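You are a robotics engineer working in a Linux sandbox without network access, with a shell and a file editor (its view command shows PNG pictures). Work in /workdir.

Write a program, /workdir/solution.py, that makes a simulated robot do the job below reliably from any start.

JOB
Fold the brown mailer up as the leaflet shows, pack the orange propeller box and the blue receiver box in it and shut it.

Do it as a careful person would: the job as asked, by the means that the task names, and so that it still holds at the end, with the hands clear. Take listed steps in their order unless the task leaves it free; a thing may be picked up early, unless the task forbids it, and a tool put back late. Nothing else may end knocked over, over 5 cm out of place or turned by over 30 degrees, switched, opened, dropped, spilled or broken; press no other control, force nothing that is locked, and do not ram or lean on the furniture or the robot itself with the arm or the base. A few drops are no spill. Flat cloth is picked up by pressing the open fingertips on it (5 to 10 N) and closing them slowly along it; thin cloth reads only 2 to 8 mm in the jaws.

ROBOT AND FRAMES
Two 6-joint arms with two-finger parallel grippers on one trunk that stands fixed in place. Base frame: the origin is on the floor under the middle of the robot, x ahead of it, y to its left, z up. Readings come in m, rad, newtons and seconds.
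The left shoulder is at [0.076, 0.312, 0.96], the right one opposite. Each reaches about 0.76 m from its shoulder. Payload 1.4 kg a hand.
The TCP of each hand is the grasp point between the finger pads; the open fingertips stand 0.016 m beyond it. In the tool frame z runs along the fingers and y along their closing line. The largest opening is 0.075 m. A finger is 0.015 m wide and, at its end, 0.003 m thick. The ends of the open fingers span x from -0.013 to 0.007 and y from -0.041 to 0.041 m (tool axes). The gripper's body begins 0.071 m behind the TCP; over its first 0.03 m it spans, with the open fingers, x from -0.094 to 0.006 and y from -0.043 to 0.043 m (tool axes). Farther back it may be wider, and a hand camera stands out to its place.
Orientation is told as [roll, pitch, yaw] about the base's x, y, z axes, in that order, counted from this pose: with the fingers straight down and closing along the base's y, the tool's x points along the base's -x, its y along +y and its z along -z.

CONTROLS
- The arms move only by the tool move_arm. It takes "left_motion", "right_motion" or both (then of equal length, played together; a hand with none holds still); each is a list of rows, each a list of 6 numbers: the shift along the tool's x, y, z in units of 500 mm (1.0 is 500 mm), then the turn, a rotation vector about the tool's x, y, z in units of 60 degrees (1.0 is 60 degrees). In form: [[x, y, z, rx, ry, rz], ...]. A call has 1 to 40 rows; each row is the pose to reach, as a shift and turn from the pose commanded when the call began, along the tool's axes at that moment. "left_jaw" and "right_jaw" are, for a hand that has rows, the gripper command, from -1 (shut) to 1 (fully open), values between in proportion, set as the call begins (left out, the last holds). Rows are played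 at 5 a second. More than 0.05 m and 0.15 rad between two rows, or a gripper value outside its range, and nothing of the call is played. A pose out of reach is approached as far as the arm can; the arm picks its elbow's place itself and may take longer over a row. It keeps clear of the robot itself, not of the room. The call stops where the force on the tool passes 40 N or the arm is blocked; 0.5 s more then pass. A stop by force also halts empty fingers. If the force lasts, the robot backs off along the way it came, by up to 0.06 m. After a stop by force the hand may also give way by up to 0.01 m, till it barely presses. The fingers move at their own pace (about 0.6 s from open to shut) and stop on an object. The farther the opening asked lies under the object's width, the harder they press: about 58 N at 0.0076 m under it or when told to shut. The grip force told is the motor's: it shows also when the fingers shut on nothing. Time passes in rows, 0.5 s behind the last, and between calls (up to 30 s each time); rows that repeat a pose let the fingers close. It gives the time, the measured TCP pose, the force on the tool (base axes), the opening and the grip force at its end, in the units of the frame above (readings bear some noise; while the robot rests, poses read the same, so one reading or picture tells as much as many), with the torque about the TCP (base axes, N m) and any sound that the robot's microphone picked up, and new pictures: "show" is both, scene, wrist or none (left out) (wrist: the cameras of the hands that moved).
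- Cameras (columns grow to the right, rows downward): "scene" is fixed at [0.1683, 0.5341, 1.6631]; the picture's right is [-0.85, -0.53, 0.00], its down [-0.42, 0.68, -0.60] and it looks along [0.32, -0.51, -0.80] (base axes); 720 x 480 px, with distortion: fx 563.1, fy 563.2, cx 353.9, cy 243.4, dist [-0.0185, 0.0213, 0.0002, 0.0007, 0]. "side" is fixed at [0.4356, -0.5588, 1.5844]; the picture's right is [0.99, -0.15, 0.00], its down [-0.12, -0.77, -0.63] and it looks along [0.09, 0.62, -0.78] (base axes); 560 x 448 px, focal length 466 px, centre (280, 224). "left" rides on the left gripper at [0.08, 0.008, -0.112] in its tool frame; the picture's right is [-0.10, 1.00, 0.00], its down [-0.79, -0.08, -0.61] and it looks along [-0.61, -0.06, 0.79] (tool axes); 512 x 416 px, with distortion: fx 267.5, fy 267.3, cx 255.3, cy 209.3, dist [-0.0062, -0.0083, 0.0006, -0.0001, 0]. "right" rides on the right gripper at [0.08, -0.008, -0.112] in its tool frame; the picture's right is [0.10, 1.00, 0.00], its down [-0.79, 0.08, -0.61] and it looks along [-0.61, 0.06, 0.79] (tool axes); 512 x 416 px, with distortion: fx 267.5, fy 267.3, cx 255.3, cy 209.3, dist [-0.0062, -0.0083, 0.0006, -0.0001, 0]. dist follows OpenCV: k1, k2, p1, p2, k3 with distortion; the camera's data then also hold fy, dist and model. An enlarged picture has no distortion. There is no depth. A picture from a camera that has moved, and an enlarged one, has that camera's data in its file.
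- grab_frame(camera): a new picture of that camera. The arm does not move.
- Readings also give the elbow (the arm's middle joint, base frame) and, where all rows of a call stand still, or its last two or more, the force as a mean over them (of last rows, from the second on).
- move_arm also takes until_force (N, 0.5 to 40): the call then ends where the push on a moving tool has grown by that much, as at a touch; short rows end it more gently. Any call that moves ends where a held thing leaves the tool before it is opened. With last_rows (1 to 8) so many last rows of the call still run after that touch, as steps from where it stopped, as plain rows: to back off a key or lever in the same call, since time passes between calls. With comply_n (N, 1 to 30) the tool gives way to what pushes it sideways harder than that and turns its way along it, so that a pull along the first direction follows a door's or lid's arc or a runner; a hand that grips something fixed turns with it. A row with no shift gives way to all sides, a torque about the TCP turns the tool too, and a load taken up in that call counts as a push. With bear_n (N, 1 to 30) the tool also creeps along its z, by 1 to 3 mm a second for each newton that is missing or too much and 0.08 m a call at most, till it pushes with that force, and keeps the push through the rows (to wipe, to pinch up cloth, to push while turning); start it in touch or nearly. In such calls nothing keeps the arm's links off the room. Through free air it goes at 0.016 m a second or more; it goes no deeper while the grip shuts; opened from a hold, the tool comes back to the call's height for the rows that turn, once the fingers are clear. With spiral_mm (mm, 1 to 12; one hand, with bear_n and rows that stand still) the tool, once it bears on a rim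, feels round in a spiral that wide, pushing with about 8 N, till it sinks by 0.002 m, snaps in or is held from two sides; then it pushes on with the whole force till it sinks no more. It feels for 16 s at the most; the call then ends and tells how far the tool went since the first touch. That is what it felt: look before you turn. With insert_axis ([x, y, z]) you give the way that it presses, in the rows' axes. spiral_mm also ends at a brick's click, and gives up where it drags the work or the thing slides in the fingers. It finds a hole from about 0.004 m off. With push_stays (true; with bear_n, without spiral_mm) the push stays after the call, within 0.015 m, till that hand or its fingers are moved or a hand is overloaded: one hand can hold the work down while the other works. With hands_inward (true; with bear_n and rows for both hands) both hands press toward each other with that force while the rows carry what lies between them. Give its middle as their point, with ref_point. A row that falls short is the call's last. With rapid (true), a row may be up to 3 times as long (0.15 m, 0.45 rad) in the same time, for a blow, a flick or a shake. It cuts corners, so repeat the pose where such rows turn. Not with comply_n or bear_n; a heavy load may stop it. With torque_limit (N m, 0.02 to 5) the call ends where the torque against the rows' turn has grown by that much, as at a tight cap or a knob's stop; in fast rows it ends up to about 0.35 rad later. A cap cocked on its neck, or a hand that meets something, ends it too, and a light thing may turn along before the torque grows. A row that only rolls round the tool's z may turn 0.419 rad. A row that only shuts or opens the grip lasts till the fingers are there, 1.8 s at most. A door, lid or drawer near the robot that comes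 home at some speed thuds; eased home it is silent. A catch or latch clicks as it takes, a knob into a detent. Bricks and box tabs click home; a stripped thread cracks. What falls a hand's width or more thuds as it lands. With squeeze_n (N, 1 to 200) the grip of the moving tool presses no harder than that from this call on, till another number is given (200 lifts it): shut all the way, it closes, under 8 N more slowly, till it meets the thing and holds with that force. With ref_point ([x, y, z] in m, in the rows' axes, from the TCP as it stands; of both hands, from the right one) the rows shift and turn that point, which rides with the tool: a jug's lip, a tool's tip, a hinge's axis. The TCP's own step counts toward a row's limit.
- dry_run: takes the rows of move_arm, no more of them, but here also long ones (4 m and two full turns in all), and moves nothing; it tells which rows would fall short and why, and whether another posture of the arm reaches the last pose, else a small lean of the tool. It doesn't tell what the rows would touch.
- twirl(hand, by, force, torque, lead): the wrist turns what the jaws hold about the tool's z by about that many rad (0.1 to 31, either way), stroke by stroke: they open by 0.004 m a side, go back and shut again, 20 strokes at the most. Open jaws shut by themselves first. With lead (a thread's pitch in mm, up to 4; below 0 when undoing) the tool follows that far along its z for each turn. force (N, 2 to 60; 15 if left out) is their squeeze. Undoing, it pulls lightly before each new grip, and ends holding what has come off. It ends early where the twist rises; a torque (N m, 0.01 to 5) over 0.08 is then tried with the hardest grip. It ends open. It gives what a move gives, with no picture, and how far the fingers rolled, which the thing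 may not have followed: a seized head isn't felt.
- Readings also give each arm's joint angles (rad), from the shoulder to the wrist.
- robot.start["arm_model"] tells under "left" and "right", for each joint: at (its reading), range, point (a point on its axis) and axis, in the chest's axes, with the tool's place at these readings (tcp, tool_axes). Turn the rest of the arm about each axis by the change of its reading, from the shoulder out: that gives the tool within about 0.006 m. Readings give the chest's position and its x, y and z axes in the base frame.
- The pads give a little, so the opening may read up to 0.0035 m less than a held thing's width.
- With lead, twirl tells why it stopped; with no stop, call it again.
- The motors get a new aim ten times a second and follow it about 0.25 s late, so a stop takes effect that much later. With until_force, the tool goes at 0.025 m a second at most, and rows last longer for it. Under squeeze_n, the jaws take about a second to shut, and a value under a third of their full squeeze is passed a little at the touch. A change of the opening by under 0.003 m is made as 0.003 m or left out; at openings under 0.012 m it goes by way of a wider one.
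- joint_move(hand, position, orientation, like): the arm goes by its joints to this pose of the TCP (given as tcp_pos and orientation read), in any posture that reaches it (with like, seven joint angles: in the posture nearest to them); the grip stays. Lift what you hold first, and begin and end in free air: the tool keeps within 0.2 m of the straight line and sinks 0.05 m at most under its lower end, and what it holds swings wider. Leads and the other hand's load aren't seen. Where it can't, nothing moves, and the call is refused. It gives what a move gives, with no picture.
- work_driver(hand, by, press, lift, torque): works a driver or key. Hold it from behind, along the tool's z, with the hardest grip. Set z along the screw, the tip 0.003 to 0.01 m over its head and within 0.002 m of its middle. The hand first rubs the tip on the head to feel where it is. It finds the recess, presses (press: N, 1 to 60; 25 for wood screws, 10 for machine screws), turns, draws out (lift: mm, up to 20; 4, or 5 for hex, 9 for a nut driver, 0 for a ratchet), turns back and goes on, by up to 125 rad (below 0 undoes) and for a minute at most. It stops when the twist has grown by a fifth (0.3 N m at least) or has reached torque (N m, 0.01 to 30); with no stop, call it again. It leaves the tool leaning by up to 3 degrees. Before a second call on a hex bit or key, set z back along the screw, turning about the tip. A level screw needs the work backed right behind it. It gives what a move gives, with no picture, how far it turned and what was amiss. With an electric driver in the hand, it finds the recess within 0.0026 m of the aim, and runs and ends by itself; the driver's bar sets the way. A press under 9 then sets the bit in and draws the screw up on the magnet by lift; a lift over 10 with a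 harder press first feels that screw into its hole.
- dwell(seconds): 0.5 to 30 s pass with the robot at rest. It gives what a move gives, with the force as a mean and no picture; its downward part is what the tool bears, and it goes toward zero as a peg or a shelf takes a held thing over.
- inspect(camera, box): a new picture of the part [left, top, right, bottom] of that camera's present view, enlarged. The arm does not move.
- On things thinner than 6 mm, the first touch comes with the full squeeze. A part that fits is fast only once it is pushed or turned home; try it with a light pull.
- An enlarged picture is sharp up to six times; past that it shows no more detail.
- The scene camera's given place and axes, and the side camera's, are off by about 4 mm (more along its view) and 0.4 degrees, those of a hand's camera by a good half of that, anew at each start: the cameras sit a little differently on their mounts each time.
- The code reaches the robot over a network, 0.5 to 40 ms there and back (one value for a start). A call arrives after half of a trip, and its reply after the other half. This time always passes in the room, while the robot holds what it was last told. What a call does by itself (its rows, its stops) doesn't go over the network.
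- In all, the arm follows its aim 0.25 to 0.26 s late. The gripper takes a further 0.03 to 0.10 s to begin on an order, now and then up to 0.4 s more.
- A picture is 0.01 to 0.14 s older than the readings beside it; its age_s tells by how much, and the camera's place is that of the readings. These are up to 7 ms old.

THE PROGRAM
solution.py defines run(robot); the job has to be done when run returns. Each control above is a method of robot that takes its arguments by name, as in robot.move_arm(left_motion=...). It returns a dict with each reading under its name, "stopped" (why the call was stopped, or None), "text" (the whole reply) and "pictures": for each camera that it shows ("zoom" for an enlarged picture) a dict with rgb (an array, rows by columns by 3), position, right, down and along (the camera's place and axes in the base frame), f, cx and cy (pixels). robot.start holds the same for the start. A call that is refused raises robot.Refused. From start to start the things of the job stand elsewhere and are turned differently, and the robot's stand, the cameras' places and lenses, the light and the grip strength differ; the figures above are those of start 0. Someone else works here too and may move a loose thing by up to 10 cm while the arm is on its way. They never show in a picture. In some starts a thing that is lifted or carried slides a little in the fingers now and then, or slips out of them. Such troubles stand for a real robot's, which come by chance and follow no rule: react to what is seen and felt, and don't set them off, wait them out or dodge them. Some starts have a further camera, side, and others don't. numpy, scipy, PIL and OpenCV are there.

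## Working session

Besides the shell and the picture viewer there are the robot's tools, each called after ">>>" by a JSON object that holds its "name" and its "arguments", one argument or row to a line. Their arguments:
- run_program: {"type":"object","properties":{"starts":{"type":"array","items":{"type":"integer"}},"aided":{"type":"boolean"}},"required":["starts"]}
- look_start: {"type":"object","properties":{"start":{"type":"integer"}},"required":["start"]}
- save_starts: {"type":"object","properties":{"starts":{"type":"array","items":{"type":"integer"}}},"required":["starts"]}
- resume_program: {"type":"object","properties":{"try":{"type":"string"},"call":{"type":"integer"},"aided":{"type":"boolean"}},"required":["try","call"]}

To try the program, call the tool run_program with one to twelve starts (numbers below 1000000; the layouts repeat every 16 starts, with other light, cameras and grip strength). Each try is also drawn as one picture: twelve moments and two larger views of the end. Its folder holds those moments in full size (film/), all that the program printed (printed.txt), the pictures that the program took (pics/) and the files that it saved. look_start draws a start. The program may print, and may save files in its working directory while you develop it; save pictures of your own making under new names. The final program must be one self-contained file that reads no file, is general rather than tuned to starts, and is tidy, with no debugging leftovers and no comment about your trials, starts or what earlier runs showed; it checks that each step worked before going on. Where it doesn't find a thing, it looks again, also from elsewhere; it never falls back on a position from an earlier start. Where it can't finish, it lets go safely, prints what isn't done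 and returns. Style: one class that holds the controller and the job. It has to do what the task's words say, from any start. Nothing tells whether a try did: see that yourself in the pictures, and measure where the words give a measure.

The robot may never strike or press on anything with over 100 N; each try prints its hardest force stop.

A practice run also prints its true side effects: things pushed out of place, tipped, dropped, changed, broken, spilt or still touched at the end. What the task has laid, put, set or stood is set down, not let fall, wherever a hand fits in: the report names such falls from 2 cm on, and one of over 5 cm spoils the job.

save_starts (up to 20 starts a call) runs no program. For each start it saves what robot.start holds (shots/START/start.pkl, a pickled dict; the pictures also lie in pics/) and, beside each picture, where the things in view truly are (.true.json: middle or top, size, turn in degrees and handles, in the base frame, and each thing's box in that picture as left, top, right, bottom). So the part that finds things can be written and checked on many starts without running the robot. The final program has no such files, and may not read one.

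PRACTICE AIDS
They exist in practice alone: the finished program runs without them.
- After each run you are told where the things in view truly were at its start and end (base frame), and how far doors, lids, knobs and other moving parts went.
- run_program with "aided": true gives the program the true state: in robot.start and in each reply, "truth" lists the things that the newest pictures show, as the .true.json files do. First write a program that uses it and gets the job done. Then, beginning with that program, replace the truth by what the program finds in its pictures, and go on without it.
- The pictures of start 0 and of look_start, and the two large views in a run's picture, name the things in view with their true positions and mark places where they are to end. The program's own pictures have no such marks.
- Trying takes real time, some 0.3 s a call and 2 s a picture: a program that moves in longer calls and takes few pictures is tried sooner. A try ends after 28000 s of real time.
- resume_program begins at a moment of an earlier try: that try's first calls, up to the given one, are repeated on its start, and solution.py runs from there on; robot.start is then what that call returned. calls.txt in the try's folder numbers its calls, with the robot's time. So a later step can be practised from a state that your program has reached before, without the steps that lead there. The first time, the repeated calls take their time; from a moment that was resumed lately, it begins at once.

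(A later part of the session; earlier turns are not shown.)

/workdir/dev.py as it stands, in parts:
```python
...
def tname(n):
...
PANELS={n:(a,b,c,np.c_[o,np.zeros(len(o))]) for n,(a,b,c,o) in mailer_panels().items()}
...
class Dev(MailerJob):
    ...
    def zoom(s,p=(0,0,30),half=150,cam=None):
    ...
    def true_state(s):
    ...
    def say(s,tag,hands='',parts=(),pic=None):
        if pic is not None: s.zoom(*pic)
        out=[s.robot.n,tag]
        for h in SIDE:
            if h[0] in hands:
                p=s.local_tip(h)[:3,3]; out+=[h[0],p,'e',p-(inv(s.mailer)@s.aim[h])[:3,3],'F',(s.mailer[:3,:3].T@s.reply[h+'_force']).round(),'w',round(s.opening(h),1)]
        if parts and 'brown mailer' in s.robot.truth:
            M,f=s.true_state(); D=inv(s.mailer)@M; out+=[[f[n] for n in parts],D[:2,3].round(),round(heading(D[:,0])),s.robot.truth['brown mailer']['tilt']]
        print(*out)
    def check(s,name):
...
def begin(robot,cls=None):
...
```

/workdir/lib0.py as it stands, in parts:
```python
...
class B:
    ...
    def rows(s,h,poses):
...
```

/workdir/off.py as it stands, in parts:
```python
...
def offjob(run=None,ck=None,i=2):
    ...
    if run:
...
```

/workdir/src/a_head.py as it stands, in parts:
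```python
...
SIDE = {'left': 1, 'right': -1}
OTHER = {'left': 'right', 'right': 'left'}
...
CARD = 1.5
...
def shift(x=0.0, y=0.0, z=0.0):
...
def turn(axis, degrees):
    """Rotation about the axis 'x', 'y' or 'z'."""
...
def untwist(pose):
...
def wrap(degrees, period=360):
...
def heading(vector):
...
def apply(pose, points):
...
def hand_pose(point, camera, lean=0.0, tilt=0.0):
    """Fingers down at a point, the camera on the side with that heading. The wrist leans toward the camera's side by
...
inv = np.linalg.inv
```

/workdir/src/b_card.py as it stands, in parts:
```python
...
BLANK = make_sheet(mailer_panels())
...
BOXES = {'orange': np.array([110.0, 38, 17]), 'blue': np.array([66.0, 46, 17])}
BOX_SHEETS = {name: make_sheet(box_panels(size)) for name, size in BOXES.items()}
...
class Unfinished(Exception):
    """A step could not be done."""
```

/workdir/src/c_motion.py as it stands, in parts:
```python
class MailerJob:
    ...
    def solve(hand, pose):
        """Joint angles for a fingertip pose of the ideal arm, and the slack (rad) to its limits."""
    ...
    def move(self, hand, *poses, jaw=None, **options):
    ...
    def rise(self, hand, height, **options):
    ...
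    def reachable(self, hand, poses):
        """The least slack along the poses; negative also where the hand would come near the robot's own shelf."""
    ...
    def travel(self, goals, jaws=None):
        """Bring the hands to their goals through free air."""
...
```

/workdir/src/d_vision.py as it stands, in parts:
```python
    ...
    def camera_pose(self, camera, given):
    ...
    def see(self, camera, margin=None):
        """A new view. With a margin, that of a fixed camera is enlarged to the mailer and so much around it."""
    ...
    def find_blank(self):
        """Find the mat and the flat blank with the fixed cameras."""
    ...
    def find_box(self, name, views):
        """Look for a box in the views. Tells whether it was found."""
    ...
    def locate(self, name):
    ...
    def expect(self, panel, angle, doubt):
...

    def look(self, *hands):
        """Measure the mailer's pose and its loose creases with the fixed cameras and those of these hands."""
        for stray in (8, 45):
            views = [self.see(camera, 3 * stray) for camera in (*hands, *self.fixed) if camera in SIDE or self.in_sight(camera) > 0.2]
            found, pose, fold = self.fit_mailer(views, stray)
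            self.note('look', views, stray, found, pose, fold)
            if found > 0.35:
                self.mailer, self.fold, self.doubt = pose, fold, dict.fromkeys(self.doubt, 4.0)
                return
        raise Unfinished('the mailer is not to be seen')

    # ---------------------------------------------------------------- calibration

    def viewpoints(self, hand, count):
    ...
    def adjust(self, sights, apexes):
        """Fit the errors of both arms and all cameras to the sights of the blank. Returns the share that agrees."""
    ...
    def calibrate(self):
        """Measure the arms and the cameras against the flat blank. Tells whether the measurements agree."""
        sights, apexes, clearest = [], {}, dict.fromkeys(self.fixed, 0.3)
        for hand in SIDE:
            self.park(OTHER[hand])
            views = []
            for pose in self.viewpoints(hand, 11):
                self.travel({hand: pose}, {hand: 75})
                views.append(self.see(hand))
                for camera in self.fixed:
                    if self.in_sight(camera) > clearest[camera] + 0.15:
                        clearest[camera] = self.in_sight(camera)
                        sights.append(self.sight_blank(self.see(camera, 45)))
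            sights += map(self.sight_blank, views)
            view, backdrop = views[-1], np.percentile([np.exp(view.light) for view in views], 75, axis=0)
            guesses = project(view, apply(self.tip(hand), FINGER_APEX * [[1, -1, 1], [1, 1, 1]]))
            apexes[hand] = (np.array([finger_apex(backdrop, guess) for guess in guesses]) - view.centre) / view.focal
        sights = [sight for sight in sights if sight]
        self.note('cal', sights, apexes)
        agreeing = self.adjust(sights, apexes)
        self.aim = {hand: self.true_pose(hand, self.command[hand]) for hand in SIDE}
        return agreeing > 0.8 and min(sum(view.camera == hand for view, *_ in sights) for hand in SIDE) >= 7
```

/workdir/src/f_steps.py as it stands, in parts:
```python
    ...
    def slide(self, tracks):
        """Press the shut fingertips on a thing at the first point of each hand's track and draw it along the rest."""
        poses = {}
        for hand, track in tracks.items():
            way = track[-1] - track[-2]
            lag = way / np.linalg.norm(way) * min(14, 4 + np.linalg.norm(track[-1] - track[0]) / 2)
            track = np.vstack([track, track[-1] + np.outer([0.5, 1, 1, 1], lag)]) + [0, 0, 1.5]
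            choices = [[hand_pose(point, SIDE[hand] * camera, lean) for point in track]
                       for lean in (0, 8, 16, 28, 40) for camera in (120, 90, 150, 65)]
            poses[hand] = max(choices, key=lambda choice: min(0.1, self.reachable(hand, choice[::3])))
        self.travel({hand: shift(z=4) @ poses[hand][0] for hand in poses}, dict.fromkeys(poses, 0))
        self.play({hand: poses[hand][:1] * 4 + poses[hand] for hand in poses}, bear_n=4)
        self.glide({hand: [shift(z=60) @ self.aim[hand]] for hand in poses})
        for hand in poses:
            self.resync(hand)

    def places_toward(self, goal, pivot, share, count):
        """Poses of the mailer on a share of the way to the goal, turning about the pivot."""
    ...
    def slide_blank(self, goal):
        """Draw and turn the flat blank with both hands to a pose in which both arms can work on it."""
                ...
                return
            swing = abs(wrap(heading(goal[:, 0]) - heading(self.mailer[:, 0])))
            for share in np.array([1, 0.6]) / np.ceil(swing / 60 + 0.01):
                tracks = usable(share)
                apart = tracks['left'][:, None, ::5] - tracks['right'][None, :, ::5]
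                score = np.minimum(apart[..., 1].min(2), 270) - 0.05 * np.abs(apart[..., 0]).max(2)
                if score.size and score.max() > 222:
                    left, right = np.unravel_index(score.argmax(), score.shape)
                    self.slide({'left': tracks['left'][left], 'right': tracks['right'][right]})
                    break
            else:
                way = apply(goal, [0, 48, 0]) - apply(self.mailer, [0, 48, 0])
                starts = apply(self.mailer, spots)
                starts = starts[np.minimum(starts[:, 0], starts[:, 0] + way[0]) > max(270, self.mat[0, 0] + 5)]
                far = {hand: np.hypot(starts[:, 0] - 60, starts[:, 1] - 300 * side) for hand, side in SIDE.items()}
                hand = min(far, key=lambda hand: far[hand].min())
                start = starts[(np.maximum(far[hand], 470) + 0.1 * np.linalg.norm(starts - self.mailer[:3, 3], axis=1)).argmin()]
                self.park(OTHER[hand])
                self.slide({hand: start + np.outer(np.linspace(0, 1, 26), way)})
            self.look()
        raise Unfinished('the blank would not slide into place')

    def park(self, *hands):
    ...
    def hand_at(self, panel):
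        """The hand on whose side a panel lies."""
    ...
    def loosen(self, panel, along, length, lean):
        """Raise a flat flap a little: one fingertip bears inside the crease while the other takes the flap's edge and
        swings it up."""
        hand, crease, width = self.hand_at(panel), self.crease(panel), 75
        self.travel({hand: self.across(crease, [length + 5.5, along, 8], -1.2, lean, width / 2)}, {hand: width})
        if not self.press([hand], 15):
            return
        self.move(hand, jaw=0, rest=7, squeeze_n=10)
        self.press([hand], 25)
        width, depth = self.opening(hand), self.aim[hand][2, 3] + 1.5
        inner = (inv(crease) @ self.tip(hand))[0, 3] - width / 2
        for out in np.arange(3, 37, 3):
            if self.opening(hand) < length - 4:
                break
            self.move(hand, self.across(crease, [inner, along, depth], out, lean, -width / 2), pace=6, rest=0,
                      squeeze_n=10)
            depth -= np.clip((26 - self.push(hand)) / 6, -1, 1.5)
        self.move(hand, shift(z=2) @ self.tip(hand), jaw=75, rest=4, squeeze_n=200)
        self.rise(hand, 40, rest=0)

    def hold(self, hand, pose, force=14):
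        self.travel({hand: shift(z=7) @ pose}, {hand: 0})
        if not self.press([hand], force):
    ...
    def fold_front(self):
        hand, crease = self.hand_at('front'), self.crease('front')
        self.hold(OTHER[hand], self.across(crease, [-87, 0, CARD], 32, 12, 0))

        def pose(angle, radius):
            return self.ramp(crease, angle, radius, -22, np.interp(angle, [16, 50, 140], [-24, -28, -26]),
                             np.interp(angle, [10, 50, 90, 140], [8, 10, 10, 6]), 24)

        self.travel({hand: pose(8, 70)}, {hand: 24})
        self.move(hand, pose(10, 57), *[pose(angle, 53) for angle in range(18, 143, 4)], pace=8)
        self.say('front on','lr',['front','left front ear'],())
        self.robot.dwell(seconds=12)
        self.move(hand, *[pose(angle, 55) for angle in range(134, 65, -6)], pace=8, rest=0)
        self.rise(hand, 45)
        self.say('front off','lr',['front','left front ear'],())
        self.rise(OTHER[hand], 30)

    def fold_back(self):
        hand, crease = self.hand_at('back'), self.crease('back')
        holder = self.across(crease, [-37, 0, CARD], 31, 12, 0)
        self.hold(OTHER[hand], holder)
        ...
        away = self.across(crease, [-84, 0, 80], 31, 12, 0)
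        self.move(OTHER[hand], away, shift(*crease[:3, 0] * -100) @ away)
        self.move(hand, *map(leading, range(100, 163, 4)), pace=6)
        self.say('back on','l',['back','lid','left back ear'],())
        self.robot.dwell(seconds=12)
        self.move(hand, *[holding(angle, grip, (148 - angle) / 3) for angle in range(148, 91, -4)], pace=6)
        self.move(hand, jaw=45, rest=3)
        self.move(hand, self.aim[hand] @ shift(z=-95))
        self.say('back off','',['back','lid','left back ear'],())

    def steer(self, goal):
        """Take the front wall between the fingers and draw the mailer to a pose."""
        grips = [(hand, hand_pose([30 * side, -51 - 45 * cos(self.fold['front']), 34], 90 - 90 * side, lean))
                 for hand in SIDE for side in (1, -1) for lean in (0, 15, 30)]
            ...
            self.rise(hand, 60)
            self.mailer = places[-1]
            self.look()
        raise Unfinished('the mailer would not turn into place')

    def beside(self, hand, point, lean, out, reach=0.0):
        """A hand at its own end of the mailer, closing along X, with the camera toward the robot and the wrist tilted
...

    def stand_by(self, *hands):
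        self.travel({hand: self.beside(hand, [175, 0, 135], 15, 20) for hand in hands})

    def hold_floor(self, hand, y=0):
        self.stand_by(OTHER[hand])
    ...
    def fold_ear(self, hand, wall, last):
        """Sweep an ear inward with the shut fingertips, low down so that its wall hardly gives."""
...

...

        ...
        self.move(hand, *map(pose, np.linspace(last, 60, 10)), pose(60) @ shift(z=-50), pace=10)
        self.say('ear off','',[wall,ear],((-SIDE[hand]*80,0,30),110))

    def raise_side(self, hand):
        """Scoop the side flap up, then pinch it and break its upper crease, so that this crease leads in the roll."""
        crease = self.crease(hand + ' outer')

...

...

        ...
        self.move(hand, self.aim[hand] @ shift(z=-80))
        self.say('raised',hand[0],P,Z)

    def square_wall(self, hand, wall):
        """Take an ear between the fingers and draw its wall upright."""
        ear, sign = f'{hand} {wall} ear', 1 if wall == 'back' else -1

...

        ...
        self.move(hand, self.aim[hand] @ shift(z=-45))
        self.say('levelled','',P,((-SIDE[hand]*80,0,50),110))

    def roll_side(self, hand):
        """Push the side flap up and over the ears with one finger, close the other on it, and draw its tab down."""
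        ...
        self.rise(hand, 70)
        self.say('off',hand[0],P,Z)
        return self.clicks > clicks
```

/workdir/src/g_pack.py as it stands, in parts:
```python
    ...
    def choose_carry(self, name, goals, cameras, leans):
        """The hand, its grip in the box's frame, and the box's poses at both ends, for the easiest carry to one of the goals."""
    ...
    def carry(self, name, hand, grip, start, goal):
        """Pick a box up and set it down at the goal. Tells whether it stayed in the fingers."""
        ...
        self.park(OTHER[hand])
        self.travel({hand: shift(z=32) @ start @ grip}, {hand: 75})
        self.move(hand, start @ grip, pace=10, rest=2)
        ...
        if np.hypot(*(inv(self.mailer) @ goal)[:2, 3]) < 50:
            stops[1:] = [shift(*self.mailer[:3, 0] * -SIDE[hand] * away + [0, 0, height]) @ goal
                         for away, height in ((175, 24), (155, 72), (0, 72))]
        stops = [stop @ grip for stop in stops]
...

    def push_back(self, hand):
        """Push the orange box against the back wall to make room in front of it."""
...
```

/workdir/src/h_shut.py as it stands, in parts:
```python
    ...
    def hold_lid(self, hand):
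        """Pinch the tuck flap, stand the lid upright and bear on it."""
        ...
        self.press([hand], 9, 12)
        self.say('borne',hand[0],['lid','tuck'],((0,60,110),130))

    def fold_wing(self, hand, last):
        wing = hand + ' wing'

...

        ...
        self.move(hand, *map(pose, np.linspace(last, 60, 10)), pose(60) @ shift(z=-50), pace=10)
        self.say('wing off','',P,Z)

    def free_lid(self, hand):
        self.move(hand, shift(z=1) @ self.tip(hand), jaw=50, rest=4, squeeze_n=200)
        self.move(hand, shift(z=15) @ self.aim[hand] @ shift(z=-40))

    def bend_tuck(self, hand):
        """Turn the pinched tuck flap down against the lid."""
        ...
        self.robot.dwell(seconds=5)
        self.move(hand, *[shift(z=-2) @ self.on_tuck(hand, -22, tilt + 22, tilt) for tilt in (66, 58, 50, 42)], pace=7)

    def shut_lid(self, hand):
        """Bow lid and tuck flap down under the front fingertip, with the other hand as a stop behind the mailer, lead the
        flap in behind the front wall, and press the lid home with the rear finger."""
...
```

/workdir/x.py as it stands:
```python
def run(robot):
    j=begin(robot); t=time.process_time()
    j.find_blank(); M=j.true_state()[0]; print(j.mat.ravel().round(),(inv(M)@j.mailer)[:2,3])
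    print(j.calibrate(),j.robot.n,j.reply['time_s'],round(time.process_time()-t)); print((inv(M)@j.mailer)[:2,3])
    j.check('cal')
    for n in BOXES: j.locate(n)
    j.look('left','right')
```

```bash
cd /workdir; cat > vt3.py <<'E'
exec(open('off.py').read())
np.set_printoptions(precision=1,suppress=True,linewidth=220)
A=[]
for f in sorted(glob.glob(f'runs/{sys.argv[1]}*/cal_*.pkl')):
    d=pickle.load(open(f,'rb')); j=object.__new__(MailerJob); j.mailer=d['mailer']; j.seat=d['seat']; j.skew=d['skew']; j.error={}
    print(f,j.adjust(d['sights'],d['apexes']))
    R={}
    for v,seen,w in d['sights']:
        C=j.camera_pose(v.camera,v.given); Ct=j.mailer@inv(seen)
        p=apply(inv(j.seat[v.camera]),[0,0,0]) if v.camera in SIDE else apply(inv(C),j.mailer[:3,3])
        R.setdefault(v.camera,[]).append(np.r_[apply(C,p)-apply(Ct,p),np.degrees(untwist(inv(C)@Ct)[3:]),np.linalg.norm(w@untwist(inv(C@seen)@j.mailer))])
    for c in R:
        print(' ',c,'rms',np.sqrt(np.mean(np.square(R[c]),0)),'skew',j.skew[c][:3],np.degrees(j.skew[c][3:]))
        if c in SIDE:
            e=j.error[c]; print('     off',np.degrees(e[:6]),'sag',e[6:12]*1000,'hand',e[12:15],np.degrees(e[15:18]),'mount',e[18:21],np.degrees(e[21:]))
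            rays=np.c_[d['apexes'][c],[1,1]]@j.seat[c][:3,:3].T; pts=j.seat[c][:3,3]-rays*j.seat[c][2,3]/rays[:,2:]; A.append(pts.ravel()); print('     apex',pts[:,:2].ravel())
print(np.mean(A,0),np.std(A,0))
E
python vt3.py 066
```

```text
runs/066_start0/cal_54.pkl 1.0
  scene rms [0.8 1.  2.1 0.1 0.1 0.  1.5] skew [-0.1  0.3  4.2] [-0.1 -0.  -0.1]
  side rms [0.1 0.3 0.6 0.3 0.1 0.  1.4] skew [-0.2  0.2 -0.2] [-0.1 -0.   0. ]
  left rms [0.4 0.8 0.7 0.1 0.1 0.2 1.7] skew [-0.1  1.4  0.5] [ 0.  0. -0.]
     off [-0.  -0.6  0.4 -2.2 -0.9  2.3] sag [0.  0.6 0.3 2.  0.2 0.1] hand [ 0.2  0.2 -0. ] [-0.   0.1 -0. ] mount [-4.4  4.3 -1.2] [ 0.4 -0.3  0. ]
     apex [  6.9 -38.9   6.5  40. ]
  right rms [0.8 1.  0.5 0.1 0.1 0.1 1.8] skew [-2.  -0.8  1.7] [-0. -0.  0.]
     off [ 0.5  0.1  0.1 -0.3  2.7  0.3] sag [-0.   0.1  0.8  1.2  0.7 -0. ] hand [-0.3 -0.1  0. ] [-0.1 -0.1  0. ] mount [1.9 3.9 1.5] [-0.4 -0.3  0.1]
     apex [  4.6 -37.6   4.5  43.4]
runs/066_start1/cal_60.pkl 1.0
  scene rms [0.2 0.4 0.4 0.  0.  0.  0.3] skew [ 4.1 -2.5 -3.9] [0.  0.4 0. ]
  side rms [0.  0.2 0.2 0.  0.  0.  0.3] skew [-0.1  0.9 -4.9] [-0.4  0.1  0.1]
  left rms [0.4 1.1 0.5 0.1 0.2 0.1 1.6] skew [ 0.1  1.3 -0.9] [-0.1  0.  -0.1]
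     off [-0.5  0.  -0.  -0.2 -1.2 -4.2] sag [-0.   1.1  0.4 10.7 13.9  0. ] hand [ 2.   0.9 -1. ] [ 0. -0. -0.] mount [ 1.3 -1.3 -0.6] [ 0.3 -1.1  0.1]
     apex [  6.7 -38.5   6.5  38.6]
  right rms [0.6 0.8 0.6 0.1 0.2 0.1 1.6] skew [ 2.5 -1.5  0.9] [ 0.   0.  -0.2]
     off [ 0.   0.2  0.9 -3.5 -0.8  2.3] sag [-0.   0.5 -1.5 10.8 18.1  0.2] hand [ 1.  -0.9 -0.9] [ 0.  -0.   0.1] mount [-9.1 -0.3  3.4] [-0.2 -0.8  0. ]
     apex [  3.4 -41.9   2.8  37.2]
runs/066_start2/cal_54.pkl 1.0
  scene rms [0.1 0.  0.1 0.  0.2 0.  1. ] skew [-1.9  1.4  1.4] [-0.2 -0.3  0. ]
  side rms [1.  2.2 2.  0.1 0.2 0.  1.7] skew [ 0.6  0.5 -1.5] [-0.1  0.   0. ]
  left rms [0.8 0.7 0.6 0.2 0.1 0.1 2.2] skew [ 1.8 -1.2 -2. ] [0.1 0.1 0. ]
     off [-0.9  0.4 -0.5  2.3 -2.9  3.6] sag [-0.  -0.2  2.2  3.7  0.6 -0. ] hand [ 0.6  0.3 -0.1] [-0.1  0.  -0.1] mount [6.9 5.4 1.1] [ 0.8 -0.3  0.1]
     apex [  3.5 -41.1   3.7  36.7]
  right rms [0.8 1.  0.8 0.1 0.1 0.1 2.3] skew [-2.2 -1.3 -2.6] [ 0.1 -0.1 -0. ]
     off [ 0.1  0.4 -0.4  2.3  0.8 -0.2] sag [ 0.  -0.5  1.   4.9  1.1 -0.1] hand [ 0.5 -0.1 -0.2] [0.  0.1 0. ] mount [ 5.  -1.7  0.2] [-0.3 -0.1  0. ]
     apex [  3.2 -35.6   3.2  41.1]
runs/066_start3/cal_56.pkl 1.0
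  scene rms [0.1 0.2 0.2 0.  0.  0.  0.2] skew [-2.1 -0.  -4.1] [-0.2 -0.1  0.1]
  side rms [0.2 0.3 1.1 0.2 0.2 0.  0.7] skew [1.1 1.  7.9] [ 0.2 -0.1 -0.1]
  left rms [0.6 0.7 0.4 0.2 0.2 0.1 1.1] skew [3.7 2.9 2.9] [-0.1  0.1  0.1]
     off [-0.4 -0.5 -0.6 -2.1 -1.7  0.9] sag [-0.   1.3  1.3 10.9 18.  -0.1] hand [ 1.4 -0.1 -1.1] [ 0.  0. -0.] mount [-10.3   0.7  -1.3] [ 0.5 -0.7  0.1]
     apex [  9.1 -42.9   9.5  35.6]
  right rms [0.6 1.  0.4 0.1 0.1 0.1 1.5] skew [3.7 3.3 6.6] [-0.2  0.1  0. ]
     off [-0.2  0.7 -0.3 -2.2 -0.8  1.9] sag [-0.   0.1  2.1  7.3 16.7  0.3] hand [ 1.9 -0.5 -1.3] [-0.  -0.1  0. ] mount [-5.6 -1.6  2.2] [-0.4 -0.8 -0. ]
     apex [ 10.  -44.7   9.9  35.5]
[  5.9 -40.2  -0.    5.8  38.5   0. ] [2.5 2.8 0.  2.6 2.6 0. ]
```

```bash
cd /workdir; cat > vt4.py <<'E'
exec(open('off.py').read())
np.set_printoptions(precision=1,suppress=True,linewidth=220)
def mk(t0):
    class J(MailerJob):
        def weight_torques(s,h,q):
            t=MailerJob.weight_torques(s,h,q)
            if t0: t[3:]=np.tanh(t[3:]/t0)
            return t
    return J
for f in sorted(glob.glob(f'runs/{sys.argv[1]}*/cal_*.pkl')):
  out=[]
  for t0 in (0,0.05,0.2,0.5):
    d=pickle.load(open(f,'rb')); j=object.__new__(mk(t0)); j.mailer=d['mailer']; j.seat=d['seat']; j.skew=d['skew']; j.error={}
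    j.adjust(d['sights'],d['apexes'])
    r=[np.linalg.norm(w@untwist(inv(j.camera_pose(v.camera,v.given)@seen)@j.mailer)) for v,seen,w in d['sights'] if v.camera in SIDE]
    out.append((t0,round(float(np.sqrt(np.mean(np.square(r)))),2),(j.error['left'][9:12]*1000).round().tolist()))
  print(f,out)
print(np.array([MailerJob.weight_torques(j,v.camera,j.solve(v.camera,v.given@inv(j.seat[v.camera]))[0]) for v,_,_ in d['sights'] if v.camera=='left']).T)
E
python vt4.py 066
```

```text
runs/066_start0/cal_54.pkl [(0, 1.74, [2.0, 0.0, 0.0]), (0.05, 1.59, [2.0, 1.0, 1.0]), (0.2, 1.64, [3.0, 1.0, 0.0]), (0.5, 1.7, [3.0, 0.0, 0.0])]
runs/066_start1/cal_60.pkl [(0, 1.6, [11.0, 14.0, 0.0]), (0.05, 1.73, [4.0, -0.0, 3.0]), (0.2, 1.55, [6.0, 5.0, 1.0]), (0.5, 1.48, [9.0, 12.0, -0.0])]
runs/066_start2/cal_54.pkl [(0, 2.26, [4.0, 1.0, -0.0]), (0.05, 2.13, [4.0, 1.0, -0.0]), (0.2, 2.03, [4.0, 1.0, -0.0]), (0.5, 2.13, [4.0, 1.0, -0.0])]
runs/066_start3/cal_56.pkl [(0, 1.35, [11.0, 18.0, -0.0]), (0.05, 1.38, [3.0, 3.0, 1.0]), (0.2, 1.33, [4.0, 6.0, -0.0]), (0.5, 1.29, [8.0, 13.0, -0.0])]
[[ 0.   0.   0.   0.   0.   0.   0.   0.   0.   0.   0. ]
 [ 6.2  9.1  8.7  5.2 10.2  8.2 10.   7.2  9.6  4.4  7.3]
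 [ 4.4  4.5  4.5  4.5  4.   3.7  4.4  5.   4.8  4.6  4.7]
 [ 0.3 -0.1 -0.1  0.6 -0.5 -0.3 -0.3  0.4  0.   0.5  0.1]
 [ 0.3  0.3 -0.1  0.3  0.3  0.3 -0.2  0.2 -0.1  0.1  0.1]
 [ 0.   0.  -0.  -0.  -0.  -0.   0.  -0.  -0.  -0.  -0. ]]
```

```bash
cd /workdir; python - <<'E'
import pickle,glob
exec(open('off.py').read())
for r,c in (('056','looseA'),('056','front'),('058','back'),('058','loose'),('058','ears'),('058','raised'),('058','level'),('059','box'),('061','wing1'),('062','tuck')):
    d=pickle.load(open(glob.glob(f'runs/{r}*/ck_{c}.pkl')[0],'rb')); t=d['_truth']
    print(c,{n.replace('left ','L').replace('right ','R'):round(t[tname(n)]['now']) for n in PANELS if tname(n) in t and abs(t[tname(n)]['now'])>.5})
E
```

```text
looseA {'front': 10, 'tuck': 11}
front {'front': 92, 'tuck': 11, 'Lfront ear': -25, 'Rfront ear': -25}
back {'front': 92, 'back': 88, 'lid': -21, 'tuck': 9, 'Lfront ear': -25, 'Lback ear': -15, 'Rfront ear': -25, 'Rback ear': -15}
loose {'front': 90, 'back': 84, 'lid': -26, 'tuck': 34, 'Lfront ear': -25, 'Lback ear': -15, 'Ltop': 1, 'Linner': 13, 'Rfront ear': -25, 'Rback ear': -15, 'Rtop': 1, 'Rinner': 4}
ears {'front': 78, 'back': 72, 'lid': -27, 'tuck': 34, 'Lfront ear': 90, 'Lback ear': 84, 'Ltop': 1, 'Linner': 13, 'Rfront ear': 86, 'Rback ear': 89, 'Rtop': 1, 'Rinner': 4}
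raised {'front': 78, 'back': 73, 'lid': -28, 'tuck': 34, 'Lfront ear': 87, 'Lback ear': 85, 'Louter': 36, 'Ltop': 37, 'Linner': 13, 'Rfront ear': 86, 'Rback ear': 88, 'Router': 37, 'Rtop': 39, 'Rinner': 8}
level {'front': 91, 'back': 86, 'lid': -28, 'tuck': 34, 'Lfront ear': 87, 'Lback ear': 85, 'Louter': 36, 'Ltop': 36, 'Linner': 13, 'Rfront ear': 87, 'Rback ear': 88, 'Router': 37, 'Rtop': 39, 'Rinner': 8}
box {'front': 90, 'back': 89, 'lid': -28, 'tuck': 34, 'Lfront ear': 89, 'Lback ear': 90, 'Louter': 90, 'Ltop': 92, 'Linner': 87, 'Rfront ear': 89, 'Rback ear': 89, 'Router': 90, 'Rtop': 87, 'Rinner': 92}
wing1 {'front': 90, 'back': 91, 'lid': -6, 'tuck': 38, 'Lfront ear': 89, 'Lback ear': 89, 'Louter': 90, 'Ltop': 92, 'Linner': 87, 'Rfront ear': 89, 'Rback ear': 90, 'Router': 90, 'Rtop': 87, 'Rinner': 92, 'Rwing': 92}
tuck {'front': 90, 'back': 90, 'lid': -23, 'tuck': 56, 'Lfront ear': 89, 'Lback ear': 89, 'Louter': 90, 'Ltop': 92, 'Linner': 87, 'Lwing': 88, 'Rfront ear': 89, 'Rback ear': 89, 'Router': 90, 'Rtop': 87, 'Rinner': 92, 'Rwing': 92}
```

```bash
cd /workdir; cat > t.py <<'E'
exec(open('off.py').read())
j=offjob(); j.mailer=shift(410,-2000); j.mat=np.array([[370,-400],[790,300]])
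def ok(name,B,cams,leans):
    for h in SIDE:
        for c in cams:
            for l in leans:
                for s in (B,B@turn('z',180)):
                    g=s@hand_pose([0,0,4],c,l)
                    if j.reachable(h,[g,shift(z=32)@g])>.03: return True
    return False
for name,cams,leans in (('orange',(0,),(15,5,28,36)),('blue',(0,),(21,15,26)),('any',(0,),(5,20,38))):
    print(name)
    for y in (0,100,200,300,400):
        print(y,*[sum(ok(name,shift(x,y)@turn('z',a),cams,leans) for a in range(0,180,20)) for x in range(240,760,40)])
print(list(range(240,760,40)))
E
python t.py
```

```text
orange
0 6 8 9 9 9 9 9 9 9 7 0 0 0
100 7 7 9 9 9 9 9 9 8 7 4 0 0
200 5 6 9 9 9 9 9 9 9 8 6 2 0
300 2 4 9 9 9 9 9 9 9 7 5 3 0
400 3 5 9 9 9 9 9 9 9 8 6 2 0
blue
0 2 8 9 9 9 9 9 9 7 0 0 0 0
100 2 7 9 9 9 9 9 9 7 5 0 0 0
200 2 4 9 9 9 9 9 9 9 6 4 0 0
300 2 4 9 9 9 9 9 9 9 7 5 0 0
400 2 4 9 9 9 9 9 9 9 6 4 0 0
any
0 6 8 9 9 9 9 9 9 9 7 0 0 0
100 7 7 9 9 9 9 9 9 9 7 5 0 0
200 4 6 9 9 9 9 9 9 9 8 6 4 0
300 2 4 9 9 9 9 9 9 9 7 7 5 0
400 2 5 9 9 9 9 9 9 9 8 6 4 0
[240, 280, 320, 360, 400, 440, 480, 520, 560, 600, 640, 680, 720]
```

```bash
cd /workdir; python - <<'E'
def sub(f,a,b):
    s=open(f).read(); assert s.count(a)==1,(f,a,s.count(a)); open(f,'w').write(s.replace(a,b))
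F='src/f_steps.py'; V='src/d_vision.py'; G='src/g_pack.py'; H='src/h_shut.py'
sub(V,"""    def look(self, *hands):
        \"\"\"Measure the mailer's pose and its loose creases with the fixed cameras and those of these hands.\"\"\"
        for stray in (8, 45):
""","""    def look(self, *hands, stray=8):
        \"\"\"Measure the mailer's pose and its loose creases with the fixed cameras and those of these hands.\"\"\"
        for stray in (stray, 45):
""")
sub(V,"""    # ---------------------------------------------------------------- calibration
""","""    def stand_by(self, *hands, out=60, height=30):
        \"\"\"Bring the hands to their own sides of the mailer, where their cameras see it.\"\"\"
        goals = {hand: hand_pose(self.mailer[:3, 3] + [0, out * SIDE[hand], height], 180, 15, 38 * SIDE[hand]) @ shift(25, 0, -150)
                 for hand in hands}
        self.travel(goals, dict.fromkeys(hands, 75))

    def watch(self, *hands, stray=8, **place):
        self.stand_by(*hands, **place)
        self.look(*hands, stray=stray)

    # ---------------------------------------------------------------- calibration
""")
sub(F,"""    def stand_by(self, *hands):
        self.travel({hand: self.beside(hand, [175, 0, 135], 15, 20) for hand in hands})

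""","")
sub(F,"for camera in (120, 90, 150, 65)]","for camera in (120, 90, 150, 65, 180)]")
sub(F,"""                    self.slide({'left': tracks['left'][left], 'right': tracks['right'][right]})
""","""                    self.slide({'left': tracks['left'][left], 'right': tracks['right'][right]})
                    self.mailer = self.places_toward(goal, [0, 48, 0], share, 2)[-1]
""")
sub(F,"""                self.slide({hand: start + np.outer(np.linspace(0, 1, 26), way)})
            self.look()
""","""                self.slide({hand: start + np.outer(np.linspace(0, 1, 26), way)})
                self.mailer = shift(*way) @ self.mailer
            self.watch(*SIDE, stray=30)
""")
sub(F,"""            self.mailer = places[-1]
            self.look()
""","""            self.mailer = places[-1]
            self.watch(*SIDE, stray=14)
""")
sub(F,"""        self.rise(hand, 40, rest=0)

    def hold(""","""        self.rise(hand, 40, rest=0)
        self.expect(panel, 8, 6)

    def hold(""")
sub(F,"""        self.rise(OTHER[hand], 30)
""","""        self.rise(OTHER[hand], 30)
        self.expect('front', 90, 35)
        for end in SIDE:
            self.expect(end + ' front ear', -24, 12)
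""")
sub(F,"""        self.say('back off','',['back','lid','left back ear'],())
""","""        self.say('back off','',['back','lid','left back ear'],())
        for panel, angle, doubt in (('back', 87, 12), ('lid', -23, 12), ('tuck', 30, 15), ('left back ear', -15, 10),
                                    ('right back ear', -15, 10), ('left wing', 0, 5), ('right wing', 0, 5)):
            self.expect(panel, angle, doubt)
""")
sub(F,"""        self.say('ear off','',[wall,ear],((-SIDE[hand]*80,0,30),110))
""","""        self.say('ear off','',[wall,ear],((-SIDE[hand]*80,0,30),110))
        self.expect(ear, 86, 35)
        self.expect(wall, self.fold[wall] - 5, 8)
""")
sub(F,"""        self.say('raised',hand[0],P,Z)
""","""        self.say('raised',hand[0],P,Z)
        for panel, angle in (('outer', 36), ('top', 37), ('inner', 10)):
            self.expect(f'{hand} {panel}', angle, 14)
""")
sub(F,"""        self.say('levelled','',P,((-SIDE[hand]*80,0,50),110))
""","""        self.say('levelled','',P,((-SIDE[hand]*80,0,50),110))
        self.expect(wall, 88, 8)
""")
sub(F,"""        return self.clicks > clicks""","""        for panel, sprung in (('outer', 51), ('top', 55), ('inner', 55)):
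            self.expect(f'{hand} {panel}', *(90, 2) if self.clicks > clicks else (sprung, 18))
""")
sub(H,"""        self.say('borne',hand[0],['lid','tuck'],((0,60,110),130))
""","""        self.say('borne',hand[0],['lid','tuck'],((0,60,110),130))
        self.expect('lid', -8, 8)
        self.expect('tuck', tuck + 5, 8)
""")
sub(H,"""        self.say('wing off','',P,Z)
""","""        self.say('wing off','',P,Z)
        self.expect(wing, 88, 35)
""")
sub(H,"""        self.move(hand, shift(z=15) @ self.aim[hand] @ shift(z=-40))
""","""        self.move(hand, shift(z=15) @ self.aim[hand] @ shift(z=-40))
        self.expect('lid', min(-17, self.fold['lid']), 9)
""")
sub(H,"""for tilt in (66, 58, 50, 42)], pace=7)
""","""for tilt in (66, 58, 50, 42)], pace=7)
        self.expect('lid', -23, 8)
        self.expect('tuck', 56, 12)
""")
sub(H,"""        self.say('off',hand[0],P,Z)
""","""        self.say('off',hand[0],P,Z)
        self.expect('lid', 90, 30)
        self.expect('tuck', 89, 8)
""")
sub(G,"""            stops[1:] = [shift(*self.mailer[:3, 0] * -SIDE[hand] * away + [0, 0, height]) @ goal
""","""            side = np.sign((inv(self.mailer) @ start)[0, 3])
            stops[1:] = [shift(*self.mailer[:3, 0] * side * away + [0, 0, height]) @ goal
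""")
sub(G,"""        self.park(OTHER[hand])
        self.travel({hand: shift(z=32)""","""        self.travel({hand: shift(z=32)""")
s=open(G).read(); open(G,'w').write(s.rstrip('\n')+'''

    def fetch(self, name, goals, cameras, leans):
        """Bring a box to one of the goals. Returns the hand that carried it, or None if the box was only drawn nearer or
        was not where it had been."""
        choice = self.choose_carry(name, goals, cameras, leans)
        if not choice:
            top = self.box[name][:3, 3] + [0, 0, BOXES[name][2]]
            hand = 'left' if top[1] > self.mailer[1, 3] else 'right'
            self.park(OTHER[hand])
            self.slide({hand: np.linspace(top, [np.clip(top[0], 380, 500), self.middle + 270 * SIDE[hand], top[2]], 26)})
            return None
        hand, grip, start, goal = choice
        self.park(OTHER[hand])
        self.travel({hand: start @ grip @ shift(15, 0, -80)}, {hand: 75})
        if not self.find_box(name, [self.see(hand)]):
            return None
        off = inv(start) @ self.box[name]
        swing = wrap(heading(off[:, 0]), 180)
        if np.hypot(*off[:2, 3]) > 20 or abs(swing) > 12:
            return None
        return hand if self.carry(name, hand, grip, start @ shift(*off[:2, 3]) @ turn('z', swing), goal) else None
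''')
open('src/y_job.py','w').write('''
    # ---------------------------------------------------------------- the job

    @staticmethod
    def until(done, trouble, tries=3):
        """Repeat a step until its check holds."""
        for _ in range(tries):
            if done():
                return
            yield
        if not done():
            raise Unfinished(trouble)

    def clear_way(self, places):
        """Move the boxes aside where they lie within the flat blank's reach at these places."""
        def in_the_way(name):
            rim = apply(self.box[name], BOX_SHEETS[name].points[BOX_SHEETS[name].rows[0]])
            return cdist(rim, card).min() < 24

        card = np.vstack([apply(place, points) for place in places for points in (BLANK.points, [[0, 290, 0]])])
        for name in BOXES:
            self.locate(name)
        for name, other in zip(BOXES, reversed(BOXES)):
            for _ in self.until(lambda: not in_the_way(name), f'the {name} box is in the way', 5):
                side = np.sign(self.box[name][1, 3] - self.middle)
                spots = [shift(np.clip(self.mat[0, 0] + x, 370, 540), self.middle + 292 * side) for x in (90, 170, 250, 330)]
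                spots = [spot for spot in spots if np.linalg.norm(spot - self.box[other]) > 125]
                self.fetch(name, spots[:1], (0, 90) if name == 'blue' else (0,), (15, 5, 28, 38))
                self.locate(name)

    def prepare(self):
        """Calibrate, then lay the blank crosswise before the robot."""
        for _ in range(3):
            self.find_blank()
            if self.calibrate():
                break
        else:
            raise Unfinished('the cameras and the arms do not agree')
        self.middle = np.clip(self.mat[:, 1].mean(), -90, 55)
        yaw = 180 * (abs(heading(self.mailer[:, 0])) > 90)
        crosswise = shift(np.clip(self.mat[0, 0] + 130, 350, 420), self.middle) @ turn('z', yaw) @ shift(0, -76)
        self.bench = shift(max(405, self.mat[0, 0] + 55), self.middle) @ turn('z', -90)
        self.clear_way([*self.places_toward(crosswise, [0, 48, 0], 0.999, 12), self.bench])
        self.watch(*SIDE)
        self.slide_blank(crosswise)

    def lift_edge(self, panel, along, length, lean, out):
        hand = self.hand_at(panel)
        for _ in self.until(lambda: self.fold[panel] > 2.5, f'the {panel} flap lies flat', 4):
            self.loosen(panel, along, length, lean)
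            self.watch(hand, out=out)

    def raise_walls(self):
        for _ in self.until(lambda: self.fold['front'] > 70, 'the front wall is not up'):
            self.stand_by(*SIDE, out=90)
            self.lift_edge('front', -25, 57.2, 15, 90)
            self.fold_front()
            self.watch(*SIDE)
        for _ in self.until(lambda: self.fold['back'] > 70, 'the back wall is not up'):
            self.watch(self.hand_at('back'), out=190)
            self.lift_edge('tuck', 0, 52.8, 15, 190)
            self.fold_back()
            self.watch(*SIDE, out=100, height=50)
        self.steer(self.bench)

    def fold_ears(self):
        for hand in SIDE:
            self.lift_edge(hand + ' inner', 15 * SIDE[hand], 56.1, 20, 130)
        for hand in SIDE:
            self.hold_floor(OTHER[hand], -20)
            self.look(hand)
            for wall in ('back', 'front'):
                for _ in self.until(lambda: self.fold[f'{hand} {wall} ear'] > 72, f'the {hand} {wall} ear is not in'):
                    self.fold_ear(hand, wall, 146)
                    self.watch(hand)

    def raise_sides(self):
        for hand in ('right', 'left'):
            self.hold_floor(OTHER[hand])
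            self.watch(hand, out=130)
            for _ in self.until(lambda: self.fold[hand + ' outer'] > 22, f'the {hand} side wall is not up'):
                self.lift_edge(hand + ' inner', 15 * SIDE[hand], 56.1, 20, 130)
                self.raise_side(hand)
                self.watch(hand, out=100)

    def roll_sides(self):
        for hand in SIDE:
            if hand == 'right':
                self.hold_floor(OTHER[hand])
                self.watch(hand, out=100)
            for _ in self.until(lambda: self.fold[hand + ' top'] + self.fold[hand + ' inner'] > 165, f'the {hand} wall is not locked'):
                for wall in ('front', 'back'):
                    if self.fold[wall] < 83:
                        self.square_wall(hand, wall)
                        self.watch(hand, out=100)
                self.roll_side(hand)
                self.watch(hand, out=100)
        self.watch(*SIDE)

    def packed(self, name):
        return (np.abs((inv(self.mailer) @ self.box[name])[:2, 3]) < [50, 38]).all()

    def pack(self):
        for name, y, cameras, leans in (('orange', 9, (0, 180), (15, 5, 28, 36)), ('blue', -15, (-90,), (21, 15, 26))):
            self.locate(name)
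            for _ in self.until(lambda: self.packed(name), f'the {name} box is not packed', 6):
                hand = self.fetch(name, [self.mailer @ shift(0, y, CARD)], cameras, leans)
                if hand and name == 'orange':
                    self.push_back(hand)
                self.watch(*SIDE)
                self.locate(name)

    def shut(self):
        self.steer(shift(410, np.clip(self.middle, -75, -30)) @ turn('z', -90))
        for hand in ('right', 'left'):
            self.stand_by(hand, out=90, height=60)
            self.hold_lid(OTHER[hand])
            self.look(hand)
            for _ in self.until(lambda: self.fold[hand + ' wing'] > 78, f'the {hand} wing is not in'):
                self.fold_wing(hand, 149)
                self.watch(hand, out=90, height=60)
            if hand == 'left':
                self.bend_tuck('right')
            self.free_lid(OTHER[hand])
            self.watch(*SIDE, out=90, height=60)
        self.park('left')
        self.shut_lid('right')
        self.watch(*SIDE)
''')
sub('dev.py',"""        if pic is not None: s.zoom(*pic)
        out=""","""        if not getattr(s,'VERB',0): return
        if pic is not None: s.zoom(*pic)
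        out=""")
open('x.py','w').write('''STAGES=['prepare','raise_walls','fold_ears','raise_sides','roll_sides','pack','shut']
def stages(j,first=0,last=7):
    try:
        for s in STAGES[first:last]:
            getattr(j,s)(); j.check(s)
    except Unfinished as e: print('UNFINISHED',e)
    print({n.replace('left ','L').replace('right ','R'):round(v) for n,v in j.true_state()[1].items() if abs(v)>2})
def run(robot):
    j=begin(robot); stages(j)
''')
E
python mk.py x.py
```

```text
(no output)
```

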